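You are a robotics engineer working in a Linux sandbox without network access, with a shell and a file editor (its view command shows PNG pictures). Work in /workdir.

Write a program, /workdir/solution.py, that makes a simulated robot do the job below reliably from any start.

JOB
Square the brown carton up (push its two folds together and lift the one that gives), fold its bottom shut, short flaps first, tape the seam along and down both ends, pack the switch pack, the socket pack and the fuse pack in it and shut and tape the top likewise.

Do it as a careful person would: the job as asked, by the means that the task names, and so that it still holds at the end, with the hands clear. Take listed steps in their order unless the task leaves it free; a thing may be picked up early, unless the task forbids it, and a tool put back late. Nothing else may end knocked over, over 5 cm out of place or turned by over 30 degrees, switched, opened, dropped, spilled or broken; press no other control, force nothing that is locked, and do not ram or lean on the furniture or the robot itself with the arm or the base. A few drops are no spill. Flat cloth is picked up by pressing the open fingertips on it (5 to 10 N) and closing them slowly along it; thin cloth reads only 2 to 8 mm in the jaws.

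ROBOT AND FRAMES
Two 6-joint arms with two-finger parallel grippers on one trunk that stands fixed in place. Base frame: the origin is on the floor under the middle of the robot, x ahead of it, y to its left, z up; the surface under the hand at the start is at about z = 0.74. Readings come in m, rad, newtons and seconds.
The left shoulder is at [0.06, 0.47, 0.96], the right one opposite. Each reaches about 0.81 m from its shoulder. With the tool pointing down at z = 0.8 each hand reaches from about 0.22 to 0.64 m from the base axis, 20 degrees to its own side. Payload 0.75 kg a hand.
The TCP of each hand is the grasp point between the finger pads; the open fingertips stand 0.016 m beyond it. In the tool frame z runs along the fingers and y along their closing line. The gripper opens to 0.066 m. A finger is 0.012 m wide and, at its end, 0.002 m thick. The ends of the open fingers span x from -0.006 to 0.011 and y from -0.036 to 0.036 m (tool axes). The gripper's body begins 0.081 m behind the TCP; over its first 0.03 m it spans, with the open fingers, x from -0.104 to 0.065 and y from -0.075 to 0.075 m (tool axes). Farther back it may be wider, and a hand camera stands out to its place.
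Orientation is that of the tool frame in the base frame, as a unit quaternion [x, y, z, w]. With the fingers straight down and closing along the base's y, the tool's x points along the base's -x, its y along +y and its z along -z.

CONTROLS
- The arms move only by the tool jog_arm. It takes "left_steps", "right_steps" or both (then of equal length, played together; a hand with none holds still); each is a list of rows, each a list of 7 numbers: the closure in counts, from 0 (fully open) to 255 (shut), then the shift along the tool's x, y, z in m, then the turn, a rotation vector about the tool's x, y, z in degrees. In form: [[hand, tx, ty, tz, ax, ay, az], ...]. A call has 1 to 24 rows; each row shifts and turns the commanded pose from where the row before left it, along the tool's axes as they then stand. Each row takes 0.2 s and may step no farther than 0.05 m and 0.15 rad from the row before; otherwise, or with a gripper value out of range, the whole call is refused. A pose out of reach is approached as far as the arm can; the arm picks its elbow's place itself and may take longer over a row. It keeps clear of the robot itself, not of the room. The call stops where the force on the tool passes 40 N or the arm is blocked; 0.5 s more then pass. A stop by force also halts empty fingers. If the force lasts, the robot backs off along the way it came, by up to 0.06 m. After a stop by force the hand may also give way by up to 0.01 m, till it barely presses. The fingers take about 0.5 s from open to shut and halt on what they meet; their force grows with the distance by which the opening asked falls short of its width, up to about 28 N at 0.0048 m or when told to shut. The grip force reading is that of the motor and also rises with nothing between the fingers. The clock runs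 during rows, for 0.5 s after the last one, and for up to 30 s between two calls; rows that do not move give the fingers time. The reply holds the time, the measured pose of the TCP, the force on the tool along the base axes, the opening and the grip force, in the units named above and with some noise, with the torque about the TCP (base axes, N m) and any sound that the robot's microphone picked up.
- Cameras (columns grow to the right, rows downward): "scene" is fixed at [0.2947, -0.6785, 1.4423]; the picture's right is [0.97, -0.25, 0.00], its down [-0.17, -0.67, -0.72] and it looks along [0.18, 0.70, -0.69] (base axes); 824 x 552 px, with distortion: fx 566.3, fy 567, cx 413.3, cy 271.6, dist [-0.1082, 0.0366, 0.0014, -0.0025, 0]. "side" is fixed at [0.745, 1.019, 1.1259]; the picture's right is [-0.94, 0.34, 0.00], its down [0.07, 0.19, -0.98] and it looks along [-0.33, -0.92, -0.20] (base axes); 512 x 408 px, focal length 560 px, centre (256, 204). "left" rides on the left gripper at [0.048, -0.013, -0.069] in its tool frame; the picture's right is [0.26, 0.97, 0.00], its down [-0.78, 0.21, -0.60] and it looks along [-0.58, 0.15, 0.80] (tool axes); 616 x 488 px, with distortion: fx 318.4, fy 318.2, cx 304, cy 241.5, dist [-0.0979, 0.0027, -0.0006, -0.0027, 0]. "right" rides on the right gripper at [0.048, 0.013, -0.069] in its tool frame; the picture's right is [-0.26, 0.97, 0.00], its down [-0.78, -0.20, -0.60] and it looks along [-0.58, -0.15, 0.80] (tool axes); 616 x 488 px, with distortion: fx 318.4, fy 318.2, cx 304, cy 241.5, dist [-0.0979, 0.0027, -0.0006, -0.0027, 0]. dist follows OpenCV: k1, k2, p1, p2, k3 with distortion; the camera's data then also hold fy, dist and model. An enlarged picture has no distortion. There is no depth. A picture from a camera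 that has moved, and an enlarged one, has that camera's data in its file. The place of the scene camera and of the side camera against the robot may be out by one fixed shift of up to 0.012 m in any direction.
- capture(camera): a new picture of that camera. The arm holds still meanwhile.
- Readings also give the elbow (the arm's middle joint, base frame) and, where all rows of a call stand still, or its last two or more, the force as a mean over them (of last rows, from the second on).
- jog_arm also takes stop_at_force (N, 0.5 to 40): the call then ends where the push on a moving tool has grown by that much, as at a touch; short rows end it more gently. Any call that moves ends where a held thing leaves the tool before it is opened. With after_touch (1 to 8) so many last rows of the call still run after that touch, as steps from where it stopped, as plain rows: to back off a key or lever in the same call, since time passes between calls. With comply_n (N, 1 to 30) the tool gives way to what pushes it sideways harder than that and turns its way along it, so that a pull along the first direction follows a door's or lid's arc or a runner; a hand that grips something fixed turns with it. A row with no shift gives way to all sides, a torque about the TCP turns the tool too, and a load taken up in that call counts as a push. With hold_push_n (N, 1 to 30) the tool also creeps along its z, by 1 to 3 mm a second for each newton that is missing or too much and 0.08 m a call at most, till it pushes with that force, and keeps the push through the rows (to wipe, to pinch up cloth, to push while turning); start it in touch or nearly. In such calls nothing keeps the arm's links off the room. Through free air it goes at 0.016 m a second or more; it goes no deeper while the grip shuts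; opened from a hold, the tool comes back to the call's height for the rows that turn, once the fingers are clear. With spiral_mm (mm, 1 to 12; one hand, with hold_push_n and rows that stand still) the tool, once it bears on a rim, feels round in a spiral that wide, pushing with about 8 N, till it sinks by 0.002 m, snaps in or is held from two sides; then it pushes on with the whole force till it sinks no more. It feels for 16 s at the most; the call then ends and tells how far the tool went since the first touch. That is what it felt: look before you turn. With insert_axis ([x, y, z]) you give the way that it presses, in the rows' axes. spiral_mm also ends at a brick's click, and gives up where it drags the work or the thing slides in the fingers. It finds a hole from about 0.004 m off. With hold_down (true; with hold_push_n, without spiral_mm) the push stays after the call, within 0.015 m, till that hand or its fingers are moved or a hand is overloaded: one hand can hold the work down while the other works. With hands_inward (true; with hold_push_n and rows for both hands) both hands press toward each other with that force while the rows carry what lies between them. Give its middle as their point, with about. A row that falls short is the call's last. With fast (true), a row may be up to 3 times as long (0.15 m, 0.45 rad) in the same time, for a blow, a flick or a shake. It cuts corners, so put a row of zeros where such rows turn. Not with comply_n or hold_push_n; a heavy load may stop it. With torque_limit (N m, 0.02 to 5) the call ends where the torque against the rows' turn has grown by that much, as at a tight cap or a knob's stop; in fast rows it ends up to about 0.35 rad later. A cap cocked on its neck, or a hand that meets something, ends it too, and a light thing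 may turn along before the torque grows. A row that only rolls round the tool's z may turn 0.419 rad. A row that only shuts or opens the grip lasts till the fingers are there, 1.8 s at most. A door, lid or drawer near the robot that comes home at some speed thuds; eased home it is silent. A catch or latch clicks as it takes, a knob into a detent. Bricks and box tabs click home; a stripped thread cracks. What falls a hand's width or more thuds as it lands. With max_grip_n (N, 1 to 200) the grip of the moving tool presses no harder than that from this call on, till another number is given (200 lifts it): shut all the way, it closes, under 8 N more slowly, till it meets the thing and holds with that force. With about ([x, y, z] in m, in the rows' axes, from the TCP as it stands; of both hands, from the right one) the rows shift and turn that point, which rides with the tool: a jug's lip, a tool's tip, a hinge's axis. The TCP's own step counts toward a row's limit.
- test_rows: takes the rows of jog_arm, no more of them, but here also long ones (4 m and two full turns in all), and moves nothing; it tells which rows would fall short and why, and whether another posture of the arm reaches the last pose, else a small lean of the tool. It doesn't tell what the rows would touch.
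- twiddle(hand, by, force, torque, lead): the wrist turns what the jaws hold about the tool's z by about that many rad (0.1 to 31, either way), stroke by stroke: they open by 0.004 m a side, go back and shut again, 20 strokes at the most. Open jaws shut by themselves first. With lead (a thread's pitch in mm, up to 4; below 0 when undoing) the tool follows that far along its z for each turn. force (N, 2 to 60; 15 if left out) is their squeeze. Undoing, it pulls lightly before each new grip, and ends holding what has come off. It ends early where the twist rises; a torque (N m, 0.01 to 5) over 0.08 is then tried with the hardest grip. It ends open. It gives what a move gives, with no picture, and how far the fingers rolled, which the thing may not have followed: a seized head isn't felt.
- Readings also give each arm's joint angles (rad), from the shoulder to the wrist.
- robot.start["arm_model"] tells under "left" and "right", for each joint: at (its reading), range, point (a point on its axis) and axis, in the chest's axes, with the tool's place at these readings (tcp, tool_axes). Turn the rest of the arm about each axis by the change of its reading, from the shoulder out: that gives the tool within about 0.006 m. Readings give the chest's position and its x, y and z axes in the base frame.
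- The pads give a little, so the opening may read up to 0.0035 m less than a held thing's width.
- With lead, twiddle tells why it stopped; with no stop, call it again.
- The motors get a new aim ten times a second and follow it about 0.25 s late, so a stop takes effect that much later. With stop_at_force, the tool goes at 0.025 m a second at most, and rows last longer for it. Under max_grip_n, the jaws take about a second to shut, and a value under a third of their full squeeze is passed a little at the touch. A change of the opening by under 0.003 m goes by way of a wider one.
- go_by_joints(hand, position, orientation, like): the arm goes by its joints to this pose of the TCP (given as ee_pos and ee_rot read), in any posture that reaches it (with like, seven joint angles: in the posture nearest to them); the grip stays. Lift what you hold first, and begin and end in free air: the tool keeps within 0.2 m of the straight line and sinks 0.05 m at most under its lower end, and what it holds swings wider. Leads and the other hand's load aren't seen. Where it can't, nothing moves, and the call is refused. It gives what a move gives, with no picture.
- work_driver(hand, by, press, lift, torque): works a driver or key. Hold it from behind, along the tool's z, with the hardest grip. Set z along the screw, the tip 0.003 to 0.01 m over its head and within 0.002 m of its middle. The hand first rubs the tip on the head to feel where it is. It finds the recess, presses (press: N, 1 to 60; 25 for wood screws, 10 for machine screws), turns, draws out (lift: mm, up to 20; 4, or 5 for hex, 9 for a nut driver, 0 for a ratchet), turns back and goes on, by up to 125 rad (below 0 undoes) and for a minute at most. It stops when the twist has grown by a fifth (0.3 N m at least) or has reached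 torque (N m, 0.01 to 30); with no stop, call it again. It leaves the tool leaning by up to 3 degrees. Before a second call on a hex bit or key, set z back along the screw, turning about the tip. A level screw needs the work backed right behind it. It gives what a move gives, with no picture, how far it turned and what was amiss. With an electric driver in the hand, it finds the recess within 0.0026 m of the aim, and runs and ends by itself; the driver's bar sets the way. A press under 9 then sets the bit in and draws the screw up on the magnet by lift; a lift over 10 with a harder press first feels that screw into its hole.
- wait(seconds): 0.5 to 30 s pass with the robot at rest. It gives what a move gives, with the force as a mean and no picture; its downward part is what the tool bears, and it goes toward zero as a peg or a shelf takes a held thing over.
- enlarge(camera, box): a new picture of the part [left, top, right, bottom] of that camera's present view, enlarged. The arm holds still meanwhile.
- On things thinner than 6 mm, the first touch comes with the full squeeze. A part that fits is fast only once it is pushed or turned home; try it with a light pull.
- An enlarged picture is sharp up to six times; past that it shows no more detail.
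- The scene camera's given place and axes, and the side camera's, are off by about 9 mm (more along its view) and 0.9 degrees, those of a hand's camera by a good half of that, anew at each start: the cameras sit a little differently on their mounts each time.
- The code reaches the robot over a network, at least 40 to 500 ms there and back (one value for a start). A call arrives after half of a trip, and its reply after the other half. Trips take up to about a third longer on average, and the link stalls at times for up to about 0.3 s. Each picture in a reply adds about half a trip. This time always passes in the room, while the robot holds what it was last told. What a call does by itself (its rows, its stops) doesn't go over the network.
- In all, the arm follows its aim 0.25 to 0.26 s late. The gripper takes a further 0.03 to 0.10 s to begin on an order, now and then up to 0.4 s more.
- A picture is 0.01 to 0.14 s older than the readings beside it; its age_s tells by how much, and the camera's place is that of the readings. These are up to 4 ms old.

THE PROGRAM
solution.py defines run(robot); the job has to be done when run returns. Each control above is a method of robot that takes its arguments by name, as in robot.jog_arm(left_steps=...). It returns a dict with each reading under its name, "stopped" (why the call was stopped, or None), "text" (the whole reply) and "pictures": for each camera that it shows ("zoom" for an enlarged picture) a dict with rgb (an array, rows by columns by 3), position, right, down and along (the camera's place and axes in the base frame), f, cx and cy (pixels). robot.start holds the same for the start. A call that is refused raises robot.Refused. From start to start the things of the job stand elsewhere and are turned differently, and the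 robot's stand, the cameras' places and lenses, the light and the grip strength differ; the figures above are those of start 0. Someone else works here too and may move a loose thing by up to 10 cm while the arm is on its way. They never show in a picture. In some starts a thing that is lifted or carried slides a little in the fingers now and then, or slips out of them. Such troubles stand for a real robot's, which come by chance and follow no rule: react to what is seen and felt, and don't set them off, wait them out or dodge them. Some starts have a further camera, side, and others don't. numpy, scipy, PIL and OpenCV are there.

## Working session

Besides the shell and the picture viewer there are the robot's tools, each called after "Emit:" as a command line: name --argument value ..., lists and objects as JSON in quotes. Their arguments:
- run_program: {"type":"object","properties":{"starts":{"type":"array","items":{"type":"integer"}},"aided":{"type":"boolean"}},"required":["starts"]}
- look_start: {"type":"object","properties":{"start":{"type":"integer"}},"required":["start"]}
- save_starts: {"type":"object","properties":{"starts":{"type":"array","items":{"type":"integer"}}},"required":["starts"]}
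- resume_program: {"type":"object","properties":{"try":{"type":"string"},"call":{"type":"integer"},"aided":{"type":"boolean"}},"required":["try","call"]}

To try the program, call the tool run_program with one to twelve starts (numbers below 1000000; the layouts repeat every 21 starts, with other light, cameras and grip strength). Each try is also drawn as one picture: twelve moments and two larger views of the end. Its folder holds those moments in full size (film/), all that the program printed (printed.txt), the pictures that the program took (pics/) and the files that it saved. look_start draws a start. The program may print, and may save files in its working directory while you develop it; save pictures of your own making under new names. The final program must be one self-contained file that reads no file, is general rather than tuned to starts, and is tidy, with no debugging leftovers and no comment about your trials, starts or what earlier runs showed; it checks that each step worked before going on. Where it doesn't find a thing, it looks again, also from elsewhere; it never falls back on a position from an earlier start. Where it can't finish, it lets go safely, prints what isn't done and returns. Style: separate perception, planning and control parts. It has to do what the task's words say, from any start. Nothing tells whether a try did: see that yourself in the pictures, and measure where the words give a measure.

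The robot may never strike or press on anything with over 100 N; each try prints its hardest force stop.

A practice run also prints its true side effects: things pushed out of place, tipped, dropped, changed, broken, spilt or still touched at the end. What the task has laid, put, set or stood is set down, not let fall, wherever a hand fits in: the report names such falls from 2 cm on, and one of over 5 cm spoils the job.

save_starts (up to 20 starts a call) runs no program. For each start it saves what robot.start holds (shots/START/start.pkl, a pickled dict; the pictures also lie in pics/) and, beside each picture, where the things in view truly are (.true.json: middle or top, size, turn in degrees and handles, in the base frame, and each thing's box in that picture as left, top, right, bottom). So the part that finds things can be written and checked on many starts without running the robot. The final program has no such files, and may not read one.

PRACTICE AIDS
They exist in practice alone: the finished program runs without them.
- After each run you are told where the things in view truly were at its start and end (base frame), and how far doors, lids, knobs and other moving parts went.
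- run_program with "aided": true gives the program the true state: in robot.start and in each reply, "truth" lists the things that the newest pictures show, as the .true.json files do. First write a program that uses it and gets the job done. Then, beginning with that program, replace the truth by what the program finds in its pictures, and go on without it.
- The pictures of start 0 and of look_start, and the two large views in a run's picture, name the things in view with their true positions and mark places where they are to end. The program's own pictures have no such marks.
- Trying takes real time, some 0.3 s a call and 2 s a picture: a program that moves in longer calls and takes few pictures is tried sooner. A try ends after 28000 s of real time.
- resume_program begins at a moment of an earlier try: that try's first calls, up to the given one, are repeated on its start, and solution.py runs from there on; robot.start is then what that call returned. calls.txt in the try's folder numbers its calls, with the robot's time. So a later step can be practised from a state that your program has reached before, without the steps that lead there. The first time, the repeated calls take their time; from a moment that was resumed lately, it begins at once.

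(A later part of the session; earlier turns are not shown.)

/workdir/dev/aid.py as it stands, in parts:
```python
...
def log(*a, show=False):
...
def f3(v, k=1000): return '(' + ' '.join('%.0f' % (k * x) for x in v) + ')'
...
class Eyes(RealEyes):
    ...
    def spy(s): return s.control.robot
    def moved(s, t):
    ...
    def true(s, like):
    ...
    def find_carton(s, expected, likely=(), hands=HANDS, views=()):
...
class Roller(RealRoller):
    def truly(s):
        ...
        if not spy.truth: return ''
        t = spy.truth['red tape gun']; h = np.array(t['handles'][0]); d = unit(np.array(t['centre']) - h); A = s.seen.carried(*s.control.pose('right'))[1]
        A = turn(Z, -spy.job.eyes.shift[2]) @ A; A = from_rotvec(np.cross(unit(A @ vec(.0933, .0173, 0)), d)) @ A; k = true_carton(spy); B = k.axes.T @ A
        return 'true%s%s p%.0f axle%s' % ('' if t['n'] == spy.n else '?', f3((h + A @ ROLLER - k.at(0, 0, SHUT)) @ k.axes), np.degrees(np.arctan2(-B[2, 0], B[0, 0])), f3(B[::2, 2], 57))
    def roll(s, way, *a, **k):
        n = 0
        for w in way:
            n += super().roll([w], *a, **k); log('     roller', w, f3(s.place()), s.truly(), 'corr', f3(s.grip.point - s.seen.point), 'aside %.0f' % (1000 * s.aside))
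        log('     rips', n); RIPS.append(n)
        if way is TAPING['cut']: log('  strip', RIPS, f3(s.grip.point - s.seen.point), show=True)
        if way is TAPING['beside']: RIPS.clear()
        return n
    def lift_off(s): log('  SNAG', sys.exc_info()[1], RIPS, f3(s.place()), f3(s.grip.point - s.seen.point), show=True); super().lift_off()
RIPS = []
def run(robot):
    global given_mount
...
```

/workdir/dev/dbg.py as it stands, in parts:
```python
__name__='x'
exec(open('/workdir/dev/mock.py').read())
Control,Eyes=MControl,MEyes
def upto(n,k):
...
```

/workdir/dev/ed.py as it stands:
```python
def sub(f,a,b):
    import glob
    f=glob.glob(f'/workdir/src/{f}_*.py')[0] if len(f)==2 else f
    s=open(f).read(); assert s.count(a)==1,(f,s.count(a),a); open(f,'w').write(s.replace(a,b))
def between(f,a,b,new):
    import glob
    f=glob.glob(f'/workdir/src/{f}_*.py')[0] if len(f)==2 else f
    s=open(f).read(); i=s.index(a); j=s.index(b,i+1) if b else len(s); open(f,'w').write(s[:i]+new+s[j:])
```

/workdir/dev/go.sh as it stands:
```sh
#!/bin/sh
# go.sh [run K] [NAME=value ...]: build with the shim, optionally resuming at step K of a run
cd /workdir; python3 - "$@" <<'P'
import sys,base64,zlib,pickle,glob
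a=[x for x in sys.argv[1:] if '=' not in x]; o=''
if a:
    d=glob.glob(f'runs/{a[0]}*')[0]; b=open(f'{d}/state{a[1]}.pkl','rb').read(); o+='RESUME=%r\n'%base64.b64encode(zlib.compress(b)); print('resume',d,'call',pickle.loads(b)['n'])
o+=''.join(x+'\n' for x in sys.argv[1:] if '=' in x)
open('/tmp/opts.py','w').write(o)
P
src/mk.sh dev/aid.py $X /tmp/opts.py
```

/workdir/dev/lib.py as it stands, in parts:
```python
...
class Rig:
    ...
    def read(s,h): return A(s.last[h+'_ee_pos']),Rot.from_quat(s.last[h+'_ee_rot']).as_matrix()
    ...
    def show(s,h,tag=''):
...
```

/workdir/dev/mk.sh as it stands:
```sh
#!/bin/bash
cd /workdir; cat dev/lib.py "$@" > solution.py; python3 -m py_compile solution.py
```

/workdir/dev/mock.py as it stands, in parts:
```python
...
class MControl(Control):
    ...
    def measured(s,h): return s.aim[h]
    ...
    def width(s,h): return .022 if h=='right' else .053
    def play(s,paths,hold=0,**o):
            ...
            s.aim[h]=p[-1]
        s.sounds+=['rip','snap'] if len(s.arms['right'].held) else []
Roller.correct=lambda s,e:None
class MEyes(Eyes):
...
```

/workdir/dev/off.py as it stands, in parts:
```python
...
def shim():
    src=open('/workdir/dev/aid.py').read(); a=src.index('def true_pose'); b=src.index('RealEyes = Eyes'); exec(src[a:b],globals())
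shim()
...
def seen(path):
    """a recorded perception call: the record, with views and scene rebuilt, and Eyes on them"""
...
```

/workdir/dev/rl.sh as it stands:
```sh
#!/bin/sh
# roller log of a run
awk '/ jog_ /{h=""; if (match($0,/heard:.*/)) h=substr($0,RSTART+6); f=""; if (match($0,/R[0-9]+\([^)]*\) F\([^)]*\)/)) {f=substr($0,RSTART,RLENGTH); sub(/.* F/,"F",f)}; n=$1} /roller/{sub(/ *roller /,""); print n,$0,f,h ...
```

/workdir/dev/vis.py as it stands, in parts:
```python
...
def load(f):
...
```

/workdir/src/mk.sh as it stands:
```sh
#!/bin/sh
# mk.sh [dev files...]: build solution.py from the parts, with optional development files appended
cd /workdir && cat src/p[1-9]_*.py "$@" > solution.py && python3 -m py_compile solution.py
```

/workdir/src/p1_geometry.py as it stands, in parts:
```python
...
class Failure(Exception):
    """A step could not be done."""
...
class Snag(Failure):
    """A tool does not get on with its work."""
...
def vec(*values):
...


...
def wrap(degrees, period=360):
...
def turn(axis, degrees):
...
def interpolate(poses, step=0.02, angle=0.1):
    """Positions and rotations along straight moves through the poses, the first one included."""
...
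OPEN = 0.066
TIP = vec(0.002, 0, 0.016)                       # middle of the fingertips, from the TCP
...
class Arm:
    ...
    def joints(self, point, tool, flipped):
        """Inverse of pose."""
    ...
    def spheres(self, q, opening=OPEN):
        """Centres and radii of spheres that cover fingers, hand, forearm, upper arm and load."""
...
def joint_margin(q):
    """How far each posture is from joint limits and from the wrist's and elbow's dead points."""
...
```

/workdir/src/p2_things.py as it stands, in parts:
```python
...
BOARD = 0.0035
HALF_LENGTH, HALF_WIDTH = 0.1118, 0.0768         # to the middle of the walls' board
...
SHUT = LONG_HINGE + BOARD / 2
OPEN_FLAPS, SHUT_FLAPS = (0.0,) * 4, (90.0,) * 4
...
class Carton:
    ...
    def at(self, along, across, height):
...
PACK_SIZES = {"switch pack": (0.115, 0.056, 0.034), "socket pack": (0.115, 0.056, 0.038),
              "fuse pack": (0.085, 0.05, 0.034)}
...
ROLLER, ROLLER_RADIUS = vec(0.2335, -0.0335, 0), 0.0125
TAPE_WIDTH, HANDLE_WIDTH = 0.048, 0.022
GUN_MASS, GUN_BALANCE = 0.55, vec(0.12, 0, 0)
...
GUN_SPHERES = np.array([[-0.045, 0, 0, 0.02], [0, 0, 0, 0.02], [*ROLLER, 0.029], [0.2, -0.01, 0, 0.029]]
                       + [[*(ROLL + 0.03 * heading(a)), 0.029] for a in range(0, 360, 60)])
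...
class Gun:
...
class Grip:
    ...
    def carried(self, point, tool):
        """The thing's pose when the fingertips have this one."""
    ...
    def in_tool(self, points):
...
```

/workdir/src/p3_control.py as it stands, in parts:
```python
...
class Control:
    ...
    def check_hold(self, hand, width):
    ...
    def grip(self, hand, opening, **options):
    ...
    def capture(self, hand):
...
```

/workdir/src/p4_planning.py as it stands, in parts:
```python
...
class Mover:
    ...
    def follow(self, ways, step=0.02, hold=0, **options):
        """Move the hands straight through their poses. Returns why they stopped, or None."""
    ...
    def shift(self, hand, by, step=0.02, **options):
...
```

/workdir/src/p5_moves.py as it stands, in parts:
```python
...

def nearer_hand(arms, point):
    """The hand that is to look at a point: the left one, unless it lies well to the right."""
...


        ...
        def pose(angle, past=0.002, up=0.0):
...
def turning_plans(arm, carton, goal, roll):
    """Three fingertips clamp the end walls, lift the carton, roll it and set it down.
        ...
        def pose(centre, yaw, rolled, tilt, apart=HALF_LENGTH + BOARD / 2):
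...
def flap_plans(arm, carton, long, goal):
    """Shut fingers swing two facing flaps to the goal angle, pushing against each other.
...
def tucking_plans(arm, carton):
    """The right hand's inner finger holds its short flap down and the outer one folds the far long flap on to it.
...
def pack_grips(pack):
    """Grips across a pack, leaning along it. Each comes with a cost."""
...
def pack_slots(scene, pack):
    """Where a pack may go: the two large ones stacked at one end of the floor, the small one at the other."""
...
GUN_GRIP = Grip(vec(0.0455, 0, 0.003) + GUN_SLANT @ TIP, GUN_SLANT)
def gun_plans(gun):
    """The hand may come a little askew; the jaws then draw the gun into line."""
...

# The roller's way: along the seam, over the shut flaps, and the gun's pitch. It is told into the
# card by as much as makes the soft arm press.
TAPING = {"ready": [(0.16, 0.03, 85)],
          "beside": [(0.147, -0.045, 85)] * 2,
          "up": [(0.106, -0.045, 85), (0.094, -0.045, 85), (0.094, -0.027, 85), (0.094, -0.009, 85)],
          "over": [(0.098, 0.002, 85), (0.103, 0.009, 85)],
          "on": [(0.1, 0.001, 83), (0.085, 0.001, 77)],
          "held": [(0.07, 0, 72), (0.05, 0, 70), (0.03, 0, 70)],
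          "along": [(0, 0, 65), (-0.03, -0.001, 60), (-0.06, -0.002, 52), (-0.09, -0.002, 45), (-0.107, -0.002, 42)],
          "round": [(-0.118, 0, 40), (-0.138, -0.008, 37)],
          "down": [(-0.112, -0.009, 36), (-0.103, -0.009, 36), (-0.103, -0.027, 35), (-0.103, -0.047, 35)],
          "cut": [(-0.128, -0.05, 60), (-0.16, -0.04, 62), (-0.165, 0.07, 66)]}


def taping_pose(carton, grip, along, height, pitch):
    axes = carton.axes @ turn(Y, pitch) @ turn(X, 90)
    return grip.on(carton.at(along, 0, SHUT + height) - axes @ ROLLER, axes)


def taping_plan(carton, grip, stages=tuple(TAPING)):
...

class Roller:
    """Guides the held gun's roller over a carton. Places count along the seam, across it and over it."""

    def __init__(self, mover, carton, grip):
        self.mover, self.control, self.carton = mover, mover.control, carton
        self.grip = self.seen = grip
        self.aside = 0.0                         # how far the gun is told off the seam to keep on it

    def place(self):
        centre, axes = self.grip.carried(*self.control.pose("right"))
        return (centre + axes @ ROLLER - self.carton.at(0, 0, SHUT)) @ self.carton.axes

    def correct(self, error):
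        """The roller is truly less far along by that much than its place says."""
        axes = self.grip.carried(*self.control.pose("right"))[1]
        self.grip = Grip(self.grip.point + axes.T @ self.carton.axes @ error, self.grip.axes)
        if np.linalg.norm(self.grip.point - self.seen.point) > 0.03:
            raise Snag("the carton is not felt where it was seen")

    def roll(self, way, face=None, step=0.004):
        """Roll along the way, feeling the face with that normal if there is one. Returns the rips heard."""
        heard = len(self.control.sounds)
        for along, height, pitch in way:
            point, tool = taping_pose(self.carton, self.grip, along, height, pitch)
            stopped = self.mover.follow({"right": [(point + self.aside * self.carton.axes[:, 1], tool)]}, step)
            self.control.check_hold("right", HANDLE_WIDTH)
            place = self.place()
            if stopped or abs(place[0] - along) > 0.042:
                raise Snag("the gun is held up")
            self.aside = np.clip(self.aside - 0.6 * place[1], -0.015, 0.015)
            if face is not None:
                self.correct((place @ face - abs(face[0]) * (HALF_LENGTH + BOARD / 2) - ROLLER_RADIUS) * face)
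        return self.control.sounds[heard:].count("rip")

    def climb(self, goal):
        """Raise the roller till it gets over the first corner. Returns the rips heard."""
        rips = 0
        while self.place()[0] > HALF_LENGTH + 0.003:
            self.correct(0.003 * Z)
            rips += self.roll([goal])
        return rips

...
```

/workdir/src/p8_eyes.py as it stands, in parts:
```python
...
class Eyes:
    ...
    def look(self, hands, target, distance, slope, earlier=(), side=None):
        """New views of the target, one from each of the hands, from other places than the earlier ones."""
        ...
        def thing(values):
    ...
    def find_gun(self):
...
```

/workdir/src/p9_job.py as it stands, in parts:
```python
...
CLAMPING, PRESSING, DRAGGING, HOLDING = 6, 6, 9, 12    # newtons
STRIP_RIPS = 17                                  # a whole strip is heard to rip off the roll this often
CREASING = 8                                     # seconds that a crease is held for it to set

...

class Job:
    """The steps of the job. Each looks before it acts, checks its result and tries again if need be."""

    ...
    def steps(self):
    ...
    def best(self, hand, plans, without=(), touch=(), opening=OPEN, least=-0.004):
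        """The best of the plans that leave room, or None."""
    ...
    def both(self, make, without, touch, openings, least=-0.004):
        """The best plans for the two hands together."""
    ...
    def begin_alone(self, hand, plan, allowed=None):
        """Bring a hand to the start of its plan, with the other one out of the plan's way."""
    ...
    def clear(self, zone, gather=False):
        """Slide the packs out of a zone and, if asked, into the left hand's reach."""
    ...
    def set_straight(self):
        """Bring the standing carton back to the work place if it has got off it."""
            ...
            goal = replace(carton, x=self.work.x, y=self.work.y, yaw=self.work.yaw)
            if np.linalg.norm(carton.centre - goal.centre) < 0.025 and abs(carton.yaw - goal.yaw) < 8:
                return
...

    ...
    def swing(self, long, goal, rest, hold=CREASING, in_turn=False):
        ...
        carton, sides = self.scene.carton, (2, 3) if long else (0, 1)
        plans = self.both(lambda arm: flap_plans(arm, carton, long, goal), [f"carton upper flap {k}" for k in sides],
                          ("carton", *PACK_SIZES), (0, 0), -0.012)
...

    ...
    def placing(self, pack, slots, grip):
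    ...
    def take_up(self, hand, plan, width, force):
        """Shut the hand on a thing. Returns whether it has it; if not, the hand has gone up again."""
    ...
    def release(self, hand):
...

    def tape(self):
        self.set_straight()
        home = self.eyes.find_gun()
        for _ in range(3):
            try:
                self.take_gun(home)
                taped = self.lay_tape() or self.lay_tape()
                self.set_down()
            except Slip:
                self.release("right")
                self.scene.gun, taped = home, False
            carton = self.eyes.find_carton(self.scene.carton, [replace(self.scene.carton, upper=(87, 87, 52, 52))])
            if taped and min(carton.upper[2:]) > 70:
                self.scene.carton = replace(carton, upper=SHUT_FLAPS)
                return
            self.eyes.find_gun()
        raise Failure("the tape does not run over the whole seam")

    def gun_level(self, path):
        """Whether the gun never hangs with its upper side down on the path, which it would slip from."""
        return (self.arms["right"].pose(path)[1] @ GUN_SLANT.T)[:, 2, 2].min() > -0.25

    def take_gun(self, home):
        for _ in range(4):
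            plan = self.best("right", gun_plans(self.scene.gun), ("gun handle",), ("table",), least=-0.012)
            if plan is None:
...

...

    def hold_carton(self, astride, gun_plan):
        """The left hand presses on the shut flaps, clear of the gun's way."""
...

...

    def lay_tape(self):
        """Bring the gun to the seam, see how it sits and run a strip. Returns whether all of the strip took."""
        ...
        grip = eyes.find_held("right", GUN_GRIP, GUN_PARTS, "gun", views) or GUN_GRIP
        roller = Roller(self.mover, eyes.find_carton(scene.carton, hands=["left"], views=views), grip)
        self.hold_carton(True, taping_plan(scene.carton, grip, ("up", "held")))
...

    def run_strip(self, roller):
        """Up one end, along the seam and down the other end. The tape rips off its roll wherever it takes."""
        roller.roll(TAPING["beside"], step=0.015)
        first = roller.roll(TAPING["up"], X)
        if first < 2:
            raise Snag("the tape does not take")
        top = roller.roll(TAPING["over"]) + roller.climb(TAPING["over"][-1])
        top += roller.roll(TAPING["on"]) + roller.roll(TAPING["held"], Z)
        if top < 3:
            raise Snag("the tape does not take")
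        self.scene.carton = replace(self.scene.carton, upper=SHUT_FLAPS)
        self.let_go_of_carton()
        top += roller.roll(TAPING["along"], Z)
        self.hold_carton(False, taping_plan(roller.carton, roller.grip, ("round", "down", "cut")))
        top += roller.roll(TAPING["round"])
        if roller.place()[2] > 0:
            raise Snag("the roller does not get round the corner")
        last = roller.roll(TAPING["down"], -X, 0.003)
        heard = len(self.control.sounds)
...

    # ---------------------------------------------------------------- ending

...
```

View /workdir/v/a.png

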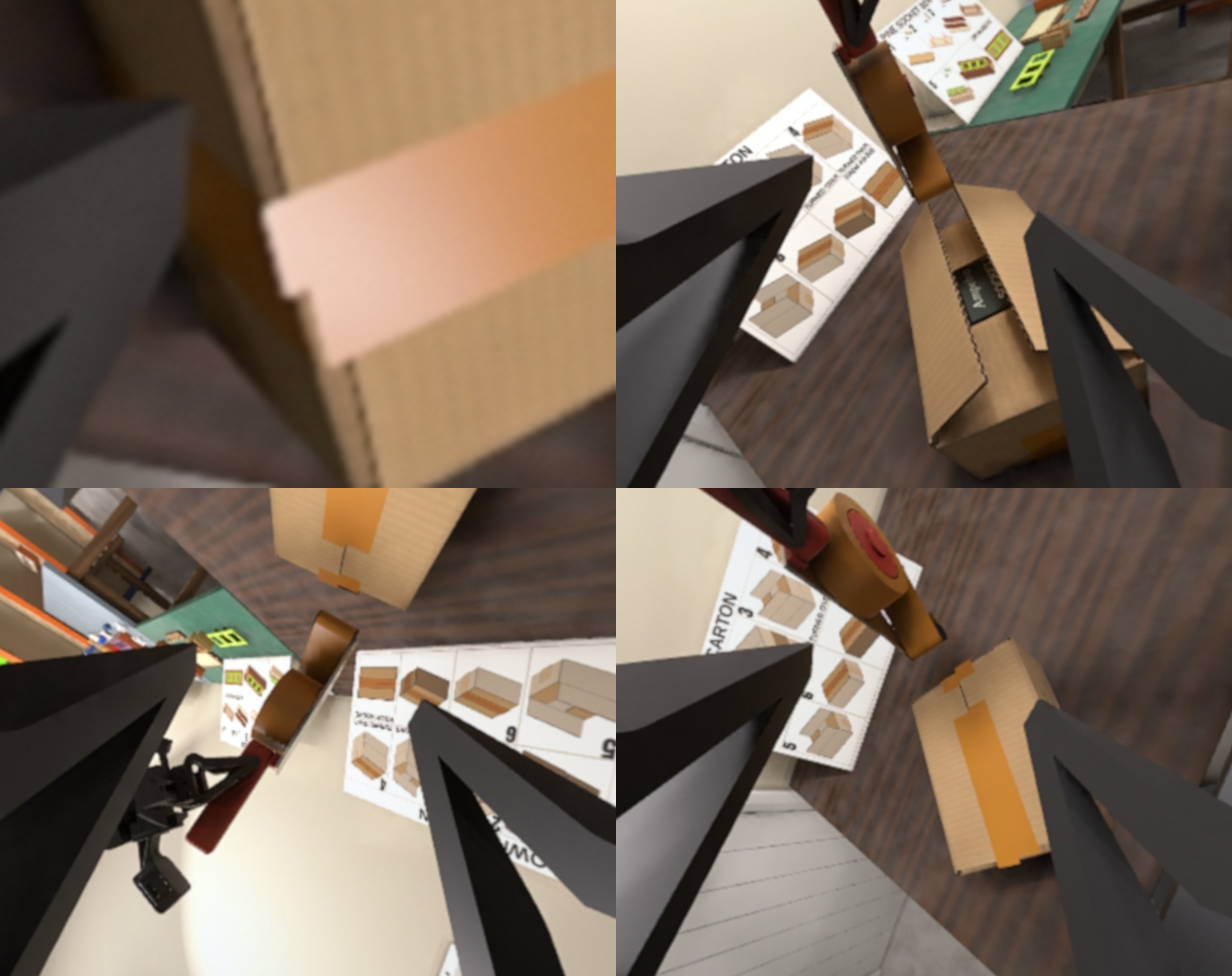

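```bash
cd /workdir
cat > /tmp/e.py <<'E'
exec(open('dev/ed.py').read())
between('p5','TAPING = {','\n\n\ndef taping_pose','''TAPING = {"ready": [(0.16, 0.03, 85)],
          "beside": [(0.147, -0.05, 85)] * 2,
          "up": [(0.106, -0.05, 85), (0.097, -0.05, 85), (0.098, -0.036, 85), (0.098, -0.022, 85), (0.098, -0.008, 85)],
          "over": [(0.092, 0.002, 85), (0.096, 0.009, 85)],
          "on": [(0.094, 0.005, 83), (0.082, 0.003, 77)],
          "held": [(0.068, 0.003, 72), (0.05, 0.002, 70), (0.028, 0.002, 70)],
          "along": [(0, 0.001, 65), (-0.03, 0, 60), (-0.06, -0.001, 52), (-0.09, -0.002, 45)],
          "last": [(-0.107, -0.002, 42)],
          "round": [(-0.121, 0, 40), (-0.14, -0.007, 37)],
          "down": [(-0.112, -0.007, 36), *[(-0.105, height / 1000, 35) for height in range(-7, -48, -5)]],
          "cut": [(-0.126, -0.046, 60), (-0.16, -0.04, 62), (-0.165, 0.07, 66)]}''')
between('p5','class Roller:',None,'''class Roller:
    """Guides the held gun's roller over a carton. Places count along the seam, across it and over it.

    The gun gives way in the fingers when it presses, which the arm's readings do not show. Toward
    the card this is felt by touch; sideways it is allowed for by aiming at `track` off the seam.
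    """

    def __init__(self, mover, carton, grip, track):
        self.mover, self.control, self.carton, self.grip = mover, mover.control, carton, grip
        self.track = self.aside = track
        self.give = np.zeros(3)

    def place(self):
        centre, axes = self.grip.carried(*self.control.pose("right"))
        return (centre + axes @ ROLLER - self.carton.at(0, 0, SHUT)) @ self.carton.axes + self.give

    def roll(self, way, face=None, step=0.004):
        """Roll along the way, feeling the face with that normal if there is one. Returns the sounds heard."""
        heard = len(self.control.sounds)
        for along, height, pitch in way:
            point, tool = taping_pose(self.carton, self.grip, along, height, pitch)
            point = point + self.carton.axes @ (self.aside * Y - self.give)
            stopped = self.mover.follow({"right": [(point, tool)]}, step)
            self.control.check_hold("right", HANDLE_WIDTH)
            place = self.place()
            if stopped or abs(place[0] - along) > 0.042:
                raise Snag("the gun is held up")
            self.aside = np.clip(self.aside + 0.7 * (self.track - place[1]), -0.025, 0.015)
            if face is not None:
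                self.give -= (place @ face - abs(face[0]) * (HALF_LENGTH + BOARD / 2) - ROLLER_RADIUS) * face
                if np.abs(self.give).max() > 0.035:
                    raise Snag("the carton is not felt where it was seen")
        return self.control.sounds[heard:]

    def climb(self, way):
        """Raise the roller till it gets over the first corner. Returns the sounds heard."""
        self.give[0] = 0
        sounds = self.roll(way)
        while self.place()[0] > HALF_LENGTH + 0.001 and self.give[2] > -0.02:
            self.give[2] -= 0.003
            sounds += self.roll(way[-1:])
        return sounds

    def descend(self, way):
        """Roll down the last end till the tape covers it. Returns the sounds heard."""
        if self.place()[2] > 0.001:
            raise Snag("the roller does not get round the corner")
        sounds = []
        for goal in way:
            if sounds.count("rip") < END_RIPS:
                sounds += self.roll([goal], -X, 0.003)
        return sounds

    def lift_off(self):
        along, _, height = self.place()
        self.control.aim["right"] = self.control.measured("right")
        self.mover.shift("right", 0.12 * along * self.carton.axes[:, 0] + 0.01 * Z, 0.004)
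        self.mover.shift("right", (0.1 - height) * Z, 0.01)
''')
sub('p5','''# The roller's way: along''','''END_RIPS = 3                                     # tape that covers an end is heard to rip off its roll this often
TRACKS = (-0.006, -0.011, 0.0, -0.006)           # where the roller is aimed beside the seam, try by try

# The roller's way: along''')
sub('p9','''STRIP_RIPS = 17                                  # a whole strip is heard to rip off the roll this often
''','')
sub('p9','''class Job:''','''def unbroken(sounds):
    """How often the tape rips off its roll before it snaps."""
    return list(itertools.takewhile(lambda sound: sound != "snap", sounds)).count("rip")


class Job:''')
between('p9','    def tape(self):','    def gun_level','''    def tape(self):
        """Run strips till one is whole, and leave the gun where it was taken from."""
        self.set_straight()
        home, taped, tracks = None, False, list(TRACKS)
        for _ in range(8):
            gun = self.eyes.find_gun()
            if (taped or not tracks) and is_near(gun, home, 0.03, 18):
                break
            plan = self.grasp_gun()
            home = home or self.scene.gun
            try:
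                self.lift_gun(plan, home)
                while tracks and not taped:
                    taped = self.lay_tape(tracks[0])
                    tracks.pop(0)
                self.set_down()
            except Slip:
                self.release("right")
                self.scene.gun = home
        carton = self.eyes.find_carton(self.scene.carton, [replace(self.scene.carton, upper=(87, 87, 52, 52))])
        if not taped or min(carton.upper[2:]) < 70:
            raise Failure("the tape does not run over the whole seam")
        self.scene.carton = replace(carton, upper=SHUT_FLAPS)

''')
between('p9','    def take_gun(self','    def hold_carton','''    def grasp_gun(self):
        for _ in range(4):
            plan = self.best("right", gun_plans(self.scene.gun), ("gun handle",), ("table",), least=-0.012)
            if plan is None:
                break
            self.control.opening["right"] = OPEN
            self.begin_alone("right", plan)
            self.mover.follow({"right": plan.stages[1]})
            self.mover.follow({"right": plan.stages[2]}, 0.008)
            if self.take_up("right", plan, HANDLE_WIDTH, 200):
                return plan
            self.eyes.find_gun()
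        raise Failure("the tape gun cannot be picked up")

    def lift_gun(self, plan, home):
        def put_back():
            self.lay_back("right", back, 2, self.gun_level)
            self.scene.gun = home

        arm = self.arms["right"]
        back = self.best("right", gun_plans(home), ("gun",), ("table",), least=-0.012) or plan
        arm.held, arm.load = GUN_GRIP.spheres(GUN_SPHERES), (GUN_MASS, GUN_GRIP.in_tool(GUN_BALANCE))
        self.scene.gun, self.set_down = None, put_back
        self.mover.follow({"right": plan.stages[3]}, 0.012)
        self.control.check_hold("right", HANDLE_WIDTH)

''')
sub('p9','def lay_tape(self):','def lay_tape(self, track):')
sub('p9','hands=["left"], views=views), grip)','hands=["left"], views=views), grip, track)')
between('p9','    def run_strip(self','    # ---------------------------------------------------------------- ending','''    def run_strip(self, roller):
        """Up one end, along the seam and down the other end. Returns whether the tape ran all the way in one piece."""
        roller.roll(TAPING["beside"], step=0.015)
        if unbroken(roller.roll(TAPING["up"], X)[::-1]) < END_RIPS:
            raise Snag("the tape does not take")
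        top = roller.climb(TAPING["over"]) + roller.roll(TAPING["on"] + TAPING["held"], Z)
        if top.count("rip") < 2:
            raise Snag("the tape does not take")
        self.scene.carton = replace(self.scene.carton, upper=SHUT_FLAPS)
        self.let_go_of_carton()
        top += roller.roll(TAPING["along"], Z) + roller.roll(TAPING["last"])
        self.hold_carton(False, taping_plan(roller.carton, roller.grip, ("round", "down", "cut")))
        top += roller.roll(TAPING["round"])
        last = roller.descend(TAPING["down"])
        roller.roll(TAPING["cut"], step=0.006)
        return "snap" not in top and unbroken(last) >= END_RIPS - 1

''')
sub('p9','if np.linalg.norm(carton.centre - goal.centre) < 0.025 and abs(carton.yaw - goal.yaw) < 8:','if is_near(carton, goal, 0.025, 8):')
sub('p5','''def nearer_hand(''','''def is_near(thing, place, distance, angle):
    return np.linalg.norm(thing.centre - place.centre) < distance and abs(wrap(thing.yaw - place.yaw)) < angle


def nearer_hand(''')
between('dev/aid.py','    def roll(s, way','RIPS = []','''    def roll(s, way, *a, **k):
        n = []
        if way is TAPING['beside']: RIPS.clear(); s.lat = []
        for w in way:
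            n += super().roll([w], *a, **k); t = s.truly(); log('     roller', w, f3(s.place()), t, 'give', f3(s.give), 'aside %.0f' % (1000 * s.aside))
            if t.startswith('true(') and a: s.lat.append(int(t.split()[1]))
        RIPS.append(''.join(x[0] for x in n))
        if way is TAPING['cut']: log('  strip', '|'.join(RIPS), f3(s.give), 'lateral', min(s.lat, default=0), max(s.lat, default=0), show=True)
        return n
    def lift_off(s): log('  SNAG', sys.exc_info()[1], '|'.join(RIPS), f3(s.place()), f3(s.give), s.truly(), show=True); super().lift_off()
''')
sub('dev/aid.py','A = s.seen.carried','A = s.grip.carried')
sub('dev/mock.py','Roller.correct=lambda s,e:None','_roll=Roller.roll; Roller.roll=lambda s,w,face=None,step=.004:_roll(s,w,None,step)')
sub('dev/mock.py',"['rip','snap'] if","['rip'] if")
E
python3 /tmp/e.py; src/mk.sh; export OMP_NUM_THREADS=1; cat > /tmp/t.py <<'E'
exec(open('/workdir/dev/dbg.py').read())
job=upto(12,11); C=job.scene.carton; arm=job.arms['right']
def ok(c):
    worst=1
    for d in ((0,0,0),(-.008,-.02,0),(-.008,0.005,0),(.012,-.02,0)):
        p=taping_plan(c,GUN_GRIP); P,T=interpolate([x for s in p.stages for x in s]); P=P+c.axes@vec(*d)
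        worst=min(worst,max(np.nan_to_num(joint_margin(arm.joints(P,T,f)).min(),nan=-1) for f in (False,True)))
    return worst
for lower in (SHUT_FLAPS,OPEN_FLAPS):
  for dy in (.06,.04,.02,0,-.02,-.04):
    print('dy %3d '%(1000*dy),' | '.join(' '.join('%3d'%max(-9,100*ok(replace(C,x=.38+dx,y=-.09+dy,yaw=yaw,lower=lower))) for dx in (-.04,-.02,0,.02,.04)) for yaw in (-56,-49,-42,-35,-28)))
  print()
job.steps()[11][1](); print('ok')
E
python3 /tmp/t.py
```

```text
   !! held still right ['fold_top', 'swing', 'push_in_turn', 'follow']
dy  60   -9  -9  -9  -9  -9 |  -9  -9  -9  -9  -9 |  -9  -9  -9  -9  -9 |  28  30  33  36  39 |  35  38  39  39  40
dy  40   -9  -9  -9  -9  -9 |  -9  -9  -9  -9  -9 |  -1   5   9  12  14 |  28  30  33  36  39 |  35  37  37  37  38
dy  20   -9  -9  -9  -9  -9 |  -9  -9  -9  -9  -9 |  24  25  27  29  32 |  28  30  33  36  39 |  36  35  35  35  36
dy   0   -9  -9  -9  -9  -9 |  -5   0   3   5   6 |  23  25  27  29  32 |  29  31  34  37  37 |  34  34  33  34  34
dy -20   -9  -9  -9  -9  -9 |  22  23  23  25  26 |  24  25  27  30  32 |  30  33  35  35  35 |  33  32  32  32  31
dy -40   -4   0   0   1   0 |  22  22  23  25  26 |  25  27  29  31  33 |  32  35  34  34  34 |  32  32  32  31  30

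dy  60   -9  -9  -9  -9  -9 |  -9  -9  -9  -9  -9 |  -9  -9  -9  -9  -9 |   2   3   3   2  -1 |  41  41  41  29   9
dy  40   -9  -9  -9  -9  -9 |  -9  -9  -9  -9  -9 |  -9  -9  -9  -9  -9 |  26  27  27  26  24 |  54  55  50  37  21
dy  20   -9  -9  -9  -9  -9 |  -9  -9  -9  -9  -9 |   2   8   7   5   2 |  43  43  43  42  41 |  57  59  56  44  29
dy   0   -9  -9  -9  -9  -9 |  -9  -9  -9  -9  -9 |  29  30  29  28  26 |  52  54  56  56  54 |  58  58  58  50  36
dy -20   -9  -9  -9  -9  -9 |  -1   3   6   8   6 |  45  45  45  44  42 |  53  55  57  59  59 |  58  57  57  55  42
dy -40   -9  -9  -9  -9  -9 |  27  30  32  31  28 |  50  51  52  53  55 |  54  56  58  58  58 |  57  57  56  54  46

ok
```

```bash
cd /workdir && export OMP_NUM_THREADS=1; cat > dev/grid.py <<'E'
exec(open('/workdir/dev/dbg.py').read())
job=upto(12,7); S=job.scene; C=S.carton; arm=job.arms['right']; S.gun=replace(S.gun,y=-.6); packs=S.packs; S.packs={}
def m(f):
    try: r=f()
    except Failure: return ' --'
    if not r: return ' --'
    r=r.values() if isinstance(r,dict) else [r]
    return '%3d'%(100*min(joint_margin(p.path).min() for p in r))
def tape(c):
    worst=1
    for d in ((0,0,0),(-.008,-.02,0),(0,-0.005,0),(.012,-.02,0)):
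        p=taping_plan(c,GUN_GRIP); P,T=interpolate([x for s in p.stages for x in s]); P=P+c.axes@vec(*d)
        worst=min(worst,max(np.nan_to_num(joint_margin(arm.joints(P,T,f)).min(),nan=-1) for f in (False,True)))
    return '%3d'%(100*worst) if worst>0 else ' --'
def sw(c,long,goal):
    S.carton=c; return m(lambda:job.both(lambda a:flap_plans(a,c,long,goal),[f"carton upper flap {k}" for k in ((2,3) if long else (0,1))],("carton",),(0,0),-.012))
def place(c,name):
    S.carton=c; p=packs[name]; return '%3d'%sum(job.placing(p,pack_slots(S,p),g) is not None for g,_ in pack_grips(p))
print('yaw dx dy | shortB longB tapeB turn splS splL sw so fu shortT tuck longT tapeT')
for yaw in map(int,sys.argv[1:]):
  for dx,dy in ((0,-25),(0,0),(0,20),(0,40),(-25,0),(25,0)):
    c=replace(C,x=.38+dx/1000,y=-.09+dy/1000,yaw=yaw); b=replace(c,lower=OPEN_FLAPS,upper=OPEN_FLAPS); o=[sw(b,False,158),sw(replace(b,upper=(88,88,0,0)),True,94),tape(b)]
    S.carton=b2=replace(b,upper=SHUT_FLAPS); g=replace(c,upper=OPEN_FLAPS)
    o+=[max(m(lambda:job.both(lambda a:turning_plans(a,b2,g,r),("carton",),(),(0,OPEN),-.008)) for r in (180,-180))]
    o+=[sw(g,False,-105),sw(replace(c,upper=(-60,-60,0,0)),True,-34)]+[place(c,n) for n in PACK_SIZES]+[sw(c,False,104)]
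    S.carton=t=replace(c,upper=(58,60,-17,-15)); o+=[m(lambda:job.both(lambda a:tucking_plans(a,t),[f"carton upper flap {k}" for k in (0,1,3)],("carton",),(0,OPEN),-.015)),sw(replace(c,upper=(88,77,-17,22)),True,94),tape(c)]
    print('%3d %3d %3d |'%(yaw,dx,dy),*o,flush=True)
E
(python3 dev/grid.py -49 -42 > /tmp/g1 2>&1 &) ; time python3 dev/grid.py -35 -28 > /tmp/g2 2>&1; sleep 8; cat /tmp/g1 /tmp/g2; dev/go.sh 068 11
```

```text
yaw dx dy | shortB longB tapeB turn splS splL sw so fu shortT tuck longT tapeT
-49   0 -25 |  30  18  26   8  41  47   8   8   0  16  21  15  23
-49   0   0 |  30  21  --  10  37  45  16  24   2  11  16  19  18
-49   0  20 |  29  24  --  11  33  40  22  34   6   9  13  22  --
-49   0  40 |  29  27  --  12  30  56  32  44  12  12  11  25  --
-49 -25   0 |  38  23  --  12  37  42  20  32   4  19  19  19  15
-49  25   0 |  28  21  --   9  34  49  12  16   0  11  14  19  19
-42   0 -25 |  29  29  51  20  39  29   6   6   0  26  30  23  28
-42   0   0 |  28  16  37  19  32  46  16  22   2  21  29  22  27
-42   0  20 |  28  18  18  19  30  51  22  34   6  16  24  18  27
-42   0  40 |  29  21  --  19  28  53  32  44  12  13  24  21  22
-42 -25   0 |  29  16  37  --  45  49  20  30   4  19  31  18  25
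-42  25   0 |  28  17  35  14  25  49  12  14   0  21  24  17  30
yaw dx dy | shortB longB tapeB turn splS splL sw so fu shortT tuck longT tapeT
-35   0 -25 |  29  18  57  --  27  31   4   4   0  25  27  32  35
-35   0   0 |  29  17  56  --  25  50  14  20   0  26  25  16  34
-35   0  20 |  28  18  49  --  26  51  20  32   6  26  25  18  33
-35   0  40 |  29  19  34  --  26  52  30  42  12  23  24  20  33
-35 -25   0 |  29  37  53  --  31  49  20  30   2  25  30  27  31
-35  25   0 |  28  21  59   9  26  39   8  10   0  27  24  19  37
-28   0 -25 |  29  26  56  --  27  32   2   2   0  26  24  21  32
-28   0   0 |  29  25  58  --  26  51  12  14   0  27  24  21  33
-28   0  20 |  28  24  56  --  26  53  20  30   6  26  24  22  35
-28   0  40 |  28  24  50  --  26  52  30  42  10  27  25  23  37
-28 -25   0 |  29  21  58  --  26  51  16  24   2  26  24  17  34
-28  25   0 |  29  29  47  --  26  41   6   6   0  27  25  25  34
resume runs/068_start16 call 478
real	0m49.093s
user	0m47.233s
sys	0m0.442s
```

Emit:
resume_program --try "068_start16" --call 478 --aided true

```text
start 16: the program ran to its end; ended at 1563 s after 162 calls; force stops 0; side effects: pk gun on the floor; picture: runs/071_start16/film.png
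truly, at the start (base frame, m): brown carton middle [0.307, -0.133, 0.742], turned -85.0 degrees; switch pack middle [0.241, 0.068, 0.757], turned 128.0 degrees; brown carton inside top [0.262, -0.137, 0.818], turned -85.0 degrees; socket pack middle [0.392, 0.076, 0.759], turned -18.0 degrees; fuse pack middle [0.602, -0.17, 0.757], turned 92.0 degrees; brown carton back top flap middle [0.408, -0.275, 0.751], turned to 0.0 degrees (shut 90.0, open 0.0); brown carton right top flap middle [0.408, -0.31, 0.744], turned to -0.0 degrees (shut 90.0, open 0.0); brown carton left top flap middle [0.388, -0.091, 0.748], turned to 0.0 degrees (shut 90.0, open 0.0); brown carton left wall middle [0.303, -0.098, 0.748], turned to 2.0 degrees (shut 90.0, open 0.0); brown carton back wall middle [0.32, -0.283, 0.751], turned to 178.0 degrees (shut 90.0, open 0.0); brown carton right wall middle [0.323, -0.318, 0.744], turned to 2.0 degrees (shut 90.0, open 0.0); red tape gun middle [0.443, -0.465, 0.769], turned 16.0 degrees; brown carton front top flap middle [0.395, -0.125, 0.742], turned to 0.0 degrees (shut 90.0, open 0.0); brown carton left bottom flap middle [0.219, -0.106, 0.748], turned to 0.0 degrees (shut 90.0, open 0.0); brown carton back bottom flap middle [0.231, -0.291, 0.751], turned to 0.0 degrees (shut 90.0, open 0.0); brown carton right bottom flap middle [0.238, -0.325, 0.744], turned to -0.0 degrees (shut 90.0, open 0.0)
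truly, at the end (base frame, m): brown carton middle [0.422, -0.033, 0.792], turned -47.0 degrees; socket pack middle [0.396, -0.119, 0.8], turned -46.0 degrees
truly, parts that move: brown carton back top flap turns from 90 (shut) to 0 (open) degrees: 0 at the start, 0 to 90.3 on the way, 90.1 at the end; brown carton right top flap turns from 90 (shut) to 0 (open) degrees: -0 at the start, -0 to 90 on the way, 89.9 at the end; brown carton left top flap turns from 90 (shut) to 0 (open) degrees: 0 at the start, 0 to 90 on the way, 89.9 at the end; brown carton left wall turns from 90 (shut) to 0 (open) degrees: 2 at the start, 2 to 87.8 on the way, 87.8 at the end; brown carton back wall turns from 90 (shut) to 0 (open) degrees: 178 at the start, 92.2 to 178 on the way, 92.2 at the end; brown carton right wall turns from 90 (shut) to 0 (open) degrees: 2 at the start, 2 to 87.8 on the way, 87.8 at the end; brown carton front top flap turns from 90 (shut) to 0 (open) degrees: 0 at the start, 0 to 90.3 on the way, 90.2 at the end; brown carton left bottom flap turns from 90 (shut) to 0 (open) degrees: 0 at the start, 0 to 0 on the way, 0 at the end
== 11 tape the top @479 0s (368 -89 792) y-47 h90 u-0 c92 (89 89 52 53)
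  strip |rrr||rrrr|rrrrrrr|r||r|r||||r|s (-12 0 7) lateral -6 7
538 ['begin_alone:2024', 'lay_back'] STOP stopped in row 3 (right hand): the held thing left the tool; the commanded pose is now the measured one
549 see lying n5 q[0.49, 0.0, 0.11, 0.33, 0.37] 3s FAILED
568 see lying n5 q[0.0, 0.0, 0.0, 0.09, 0.1] 3s FAILED
587 see lying n5 q[0.0, 0.0, 0.0, 0.0, 0.0] 3s FAILED
604 see lying n5 q[0.0, 0.0, 0.0, 0.0, 0.0] 4s FAILED
621 see lying n5 q[0.0, 0.0, 0.0, 0.0, 0.0] 3s FAILED
638 see lying n5 q[0.0, 0.0, 0.0, 0.0, 0.0] 3s FAILED
TROUBLE Failure('the tape gun cannot be picked up') [('tape', 2366), ('grasp_gun', 2398)]
end @638 (368 -87 792) y-47 h90 u0 c92 (90 90 90 90)
```

```bash
cd /workdir; dev/rl.sh 071 | head -48
```

```text
493 see held n2 q[0.77] 0s (-4 1 -5)(1 5 -1)
498 (0.147 -0.05 85) (147 -3 -50) true(148 -1 -43) p84 axle(0 -1) give (0 0 0) a-8 F(-0 -0 -0) 
499 (0.147 -0.05 85) (146 -5 -52) true(145 -4 -45) p84 axle(0 -1) give (0 0 0) a-8 F(7 6 -7) 
500 (0.106 -0.05 85) (126 -8 -51) true(126 -6 -45) p81 axle(-0 -1) give (3 0 0) a-7 F(12 3 -6) 
501 (0.097 -0.05 85) (126 -5 -51) true(126 -4 -45) p79 axle(-1 -1) give (10 0 0) a-7 F(-2 -7 -6)  rip
502 (0.098 -0.036 85) (126 -8 -38) true(125 -3 -33) p78 axle(-0 -1) give (13 0 0) a-6 F(6 -4 -10)  rip
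503 (0.098 -0.022 85) (126 -5 -24) true(127 1 -19) p77 axle(0 -2) give (16 0 0) a-6 F(6 -3 -11)  rip
504 (0.098 -0.008 85) (126 -5 -10) true(127 3 -4) p76 axle(-0 -3) give (19 0 0) a-7 F(6 -2 -11) 
505 (0.092 0.002 85) (101 -4 3) true(119 5 8) p78 axle(1 -3) give (0 0 0) a-8 F(1 -0 -9) 
506 (0.096 0.009 85) (97 -5 9) true(101 6 13) p83 axle(1 -4) give (0 0 0) a-9 F(-0 0 -8) 
507 (0.094 0.005 83) (93 -4 12) true(98 7 13) p81 axle(1 -4) give (0 0 4) a-10 F(6 5 2)  rip
508 (0.082 0.003 77) (85 -2 12) true(89 7 13) p74 axle(1 -4) give (0 0 5) a-13 F(1 -1 4) 
509 (0.068 0.003 72) (70 -4 12) true(73 6 13) p69 axle(2 -4) give (0 0 5) a-14 F(-2 -4 -1)  rip
510 (0.05 0.002 70) (55 -6 12) true(59 3 13) p67 axle(2 -4) give (0 0 5) a-14 F(-2 -8 0)  rip
511 (0.028 0.002 70) (33 -6 12) true(37 4 13) p66 axle(2 -4) give (0 0 5) a-15 F(-0 -8 -0)  rip
514 (0 0.001 65) (3 -6 12) true(7 2 13) p62 axle(2 -4) give (0 0 5) a-15 F(-2 -8 2)  rip rip
515 (-0.03 0 60) (-25 -7 12) true(-21 3 13) p56 axle(2 -4) give (0 0 6) a-14 F(-0 -6 1)  rip
516 (-0.06 -0.001 52) (-54 -7 12) true(-51 4 12) p48 axle(3 -3) give (0 0 6) a-14 F(1 -10 1)  rip rip
517 (-0.09 -0.002 45) (-84 -7 12) true(-83 0 12) p42 axle(2 -3) give (0 0 7) a-13 F(1 -12 0)  rip rip
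518 (-0.107 -0.002 42) (-101 -6 12) true(-101 2 12) p39 axle(2 -3) give (0 0 7) a-13 F(2 -13 0)  rip
523 (-0.121 0 40) (-123 -10 5) true(-123 -1 4) p38 axle(3 -3) give (0 0 7) a-10 F(2 -16 -4) 
524 (-0.14 -0.007 37) (-144 -7 -3) true(-144 0 -2) p36 axle(2 -2) give (0 0 7) a-9 F(1 -4 -2) 
525 (-0.112 -0.007 36) (-126 -10 -11) true(-128 -1 -19) p37 axle(4 -2) give (-5 0 7) a-7 F(-5 24 -5)  rip
526 (-0.105 -0.007 35) (-126 -10 -13) true(-127 -1 -23) p37 axle(4 -2) give (-8 0 7) a-4 F(-6 23 -5)  rip
527 (-0.105 -0.012 35) (-126 -8 -16) true(-129 1 -28) p38 axle(5 -2) give (-8 0 7) a-2 F(-8 20 -6) 
528 (-0.105 -0.017 35) (-126 -4 -17) true(-128 5 -28) p38 axle(4 -2) give (-8 0 7) a-4 F(-2 -13 -3) 
529 (-0.105 -0.022 35) (-126 -6 -22) true(-128 5 -35) p39 axle(5 -3) give (-10 0 7) a-4 F(-3 4 -1) 
530 (-0.105 -0.027 35) (-126 -7 -29) true(-129 6 -43) p40 axle(6 -3) give (-12 0 7) a-3 F(-6 14 -5)  rip
531 (-0.126 -0.046 60) (-135 -3 -45) true(-138 7 -53) p64 axle(3 -3) give (-12 0 7) a-6 F(-2 14 -3)  snap
532 (-0.16 -0.04 62) (-160 -5 -38) true(-162 6 -46) p65 axle(2 -3) give (-12 0 7) a-7 F(0 -13 -5) 
533 (-0.165 0.07 66) (-165 -4 68) true(-166 7 61) p68 axle(2 -3) give (-12 0 7) a-8 F(0 -7 -8) 
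  strip |rrr||rrrr|rrrrrrr|r||r|r||||r|s (-12 0 7) lateral -6 7
```

```bash
cd /workdir && awk '$1>=533 && $1<=540' runs/071_start16/log.txt | grep -v "roller\|rips\|==" | cut -c1-150; ls runs/071_start16 runs/071_start16/film; ls runs/071_start16/pics | grep png | head -20; grep -l "left the tool" runs/*/log.txt runs/*/printed.txt; grep -h "left the tool" runs/0[0-5]*/printed.txt | cut -c1-200 | head; python3 - <<'E'
import pickle,numpy as np
np.set_printoptions(precision=3,suppress=True)
for h,q,c,F,M,k in pickle.load(open('runs/071_start16/joints.pkl','rb')):
    if h=='right' and 531<k<540: print(k,q,F,M)
E
```

```text
533 t1323 jog_ run_strip:2465<lay_tape R19(234 59 1085) F(0 -7 -8) w22 | (368 -89 792) y-47 h90 u-0 c92 (90 90 90 90)
534 t1327 jog_ let_go_of_carton:2424<lay_tape L14(442 -36 952) F(8 -7 -2) w0 | (368 -87 792) y-47 h90 u-0 c92 (90 90 90 90)
535 t1330 jog_ let_go_of_carton:2425<lay_tape L13(446 276 1216) F(6 -2 3) w0 | (368 -87 792) y-47 h90 u-0 c92 (90 90 90 90)
536 t1336 jog_ begin_alone:2024<lay_back R24(445 -185 1020) F(9 7 -2) w22 | (368 -87 792) y-47 h90 u-0 c92 (90 90 90 90)
537 t1341 jog_ begin_alone:2024<lay_back R24(413 -479 915) F(-2 1 2) w22 | (368 -87 792) y-47 h90 u0 c92 (90 90 90 90) heard: thud
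538 t1343 jog_ begin_alone:2024<lay_back R5(412 -478 908) F(1 1 -2) w0 | (368 -87 792) y-47 h90 u0 c92 (90 90 90 90)
538 ['begin_alone:2024', 'lay_back'] STOP stopped in row 3 (right hand): the held thing left the tool; the commanded pose is now the measured one
539 t1344 jog_ release:2317<tape R1(415 -479 913) F(0 -1 -2) w66 | (368 -87 792) y-47 h90 u0 c92 (90 90 90 90)
540 t1347 jog_ look:1840<find_lying R9(296 -567 960) F(0 1 -4) w66 | (368 -87 792) y-47 h90 u0 c92 (90 90 90 90)
runs/071_start16:
calls.txt
film
film.png
joints.pkl
log.txt
pics
printed.txt
see481_lying.pkl
see493_carton.pkl
see493_held.pkl
see549_lying.pkl
see568_lying.pkl
see587_lying.pkl
see604_lying.pkl
see621_lying.pkl
see638_lying.pkl
solution.py
state11.pkl

runs/071_start16/film:
00_1196s.png
01_1261s.png
02_1261s.png
03_1330s.png
04_1330s.png
05_1406s.png
06_1406s.png
07_1482s.png
08_1482s.png
09_1563s.png
10_1563s.png
11_1563s.png
540_right.png
543_right.png
553_left.png
555_left.png
605_right.png
607_right.png
609_right.png
611_right.png
613_right.png
622_right.png
624_right.png
626_right.png
629_right.png
633_right.png
643_right.png
645_right.png
647_right.png
650_right.png
652_right.png
660_right.png
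runs/070_start16/log.txt
runs/071_start16/log.txt
runs/040_start19/printed.txt
runs/070_start16/printed.txt
runs/071_start16/printed.txt
  STOP stopped in row 3 (right hand): the held thing left the tool; the commanded pose is now the measured one
  STOP stopped in row 3 (right hand): the held thing left the tool; the commanded pose is now the measured one
532 [ 1.594  0.588  1.193 -0.938  1.234  0.863] [0.5, -13.4, -5.2] [0.21, 0.08, 0.03]
533 [ 1.57   0.53   0.908 -0.847  1.417  0.623] [0.0, -6.7, -8.3] [0.25, 0.02, 0.06]
536 [ 0.667  0.036  1.729 -0.039  0.76   1.446] [8.6, 7.2, -1.8] [-0.38, -0.05, 0.1]
537 [-0.111 -0.274  2.594  1.366  0.15   1.552] [-2.1, 0.7, 1.6] [0.08, 0.1, 0.05]
538 [-0.111 -0.256  2.605  1.482  0.15   1.433] [1.1, 0.9, -2.0] [-0.1, -0.01, -0.06]
539 [-0.111 -0.266  2.595  1.427  0.147  1.486] [0.5, -0.7, -2.4] [0.01, 0.02, 0.08]
```

```bash
cd /workdir && cat > dev/x2.py <<'E'
def EXPERIMENT(job, spy):
    control, mover = job.control, job.mover; arm = job.arms['right']
    home = job.eyes.find_gun()
    job.eyes.look(['left'], home.centre + vec(.03, 0, .1), .5, 25)
    def state(tag):
        t = spy.truth['red tape gun']; h = np.array(t['handles'][0]); d = np.array(t['centre']) - h; p, T = control.pose('right'); tcp = p - T @ TIP
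        k = job.eyes.moved(Gun(h[0], h[1], t['yaw'])); droop = -np.degrees(np.arcsin(np.clip(d[2] / .0933, -1, 1))); A = k.axes @ turn(Y, droop)
        return '%s%s d%.0f t%.0f %s w%.1f' % (tag, '' if t['n'] == spy.n else '?', droop, t['tilt'], f3((tcp - vec(k.x, k.y, h[2])) @ A), 1000 * control.width('right'))
    for cycle in range(7):
        plan = job.grasp_gun(); o = [state('grip')]; n = len(control.sounds)
        arm.held, arm.load = GUN_GRIP.spheres(GUN_SPHERES), (GUN_MASS, GUN_GRIP.in_tool(GUN_BALANCE)); job.scene.gun = None
        (p, T), = plan.stages[2]
        for h in (.04, .12, .18, .025):
            s = mover.follow({'right': [(p + h * Z, T)]}, .012); o.append(state('%.0f' % (1000 * h)))
            if cycle == 0 and h == .12: spy.capture(camera='left'); spy.capture(camera='scene'); log(control.measured('right'), show=True)
            if s: break
        else: mover.follow({'right': [(p, T)]}, .005)
        job.release('right'); mover.follow({'right': plan.stages[0]}, .015); log(' | '.join(o), *control.sounds[n:], show=True)
        job.scene.gun = job.eyes.true(home)
E
X=dev/x2.py dev/go.sh 068 11
```

```text
resume runs/068_start16 call 478
```

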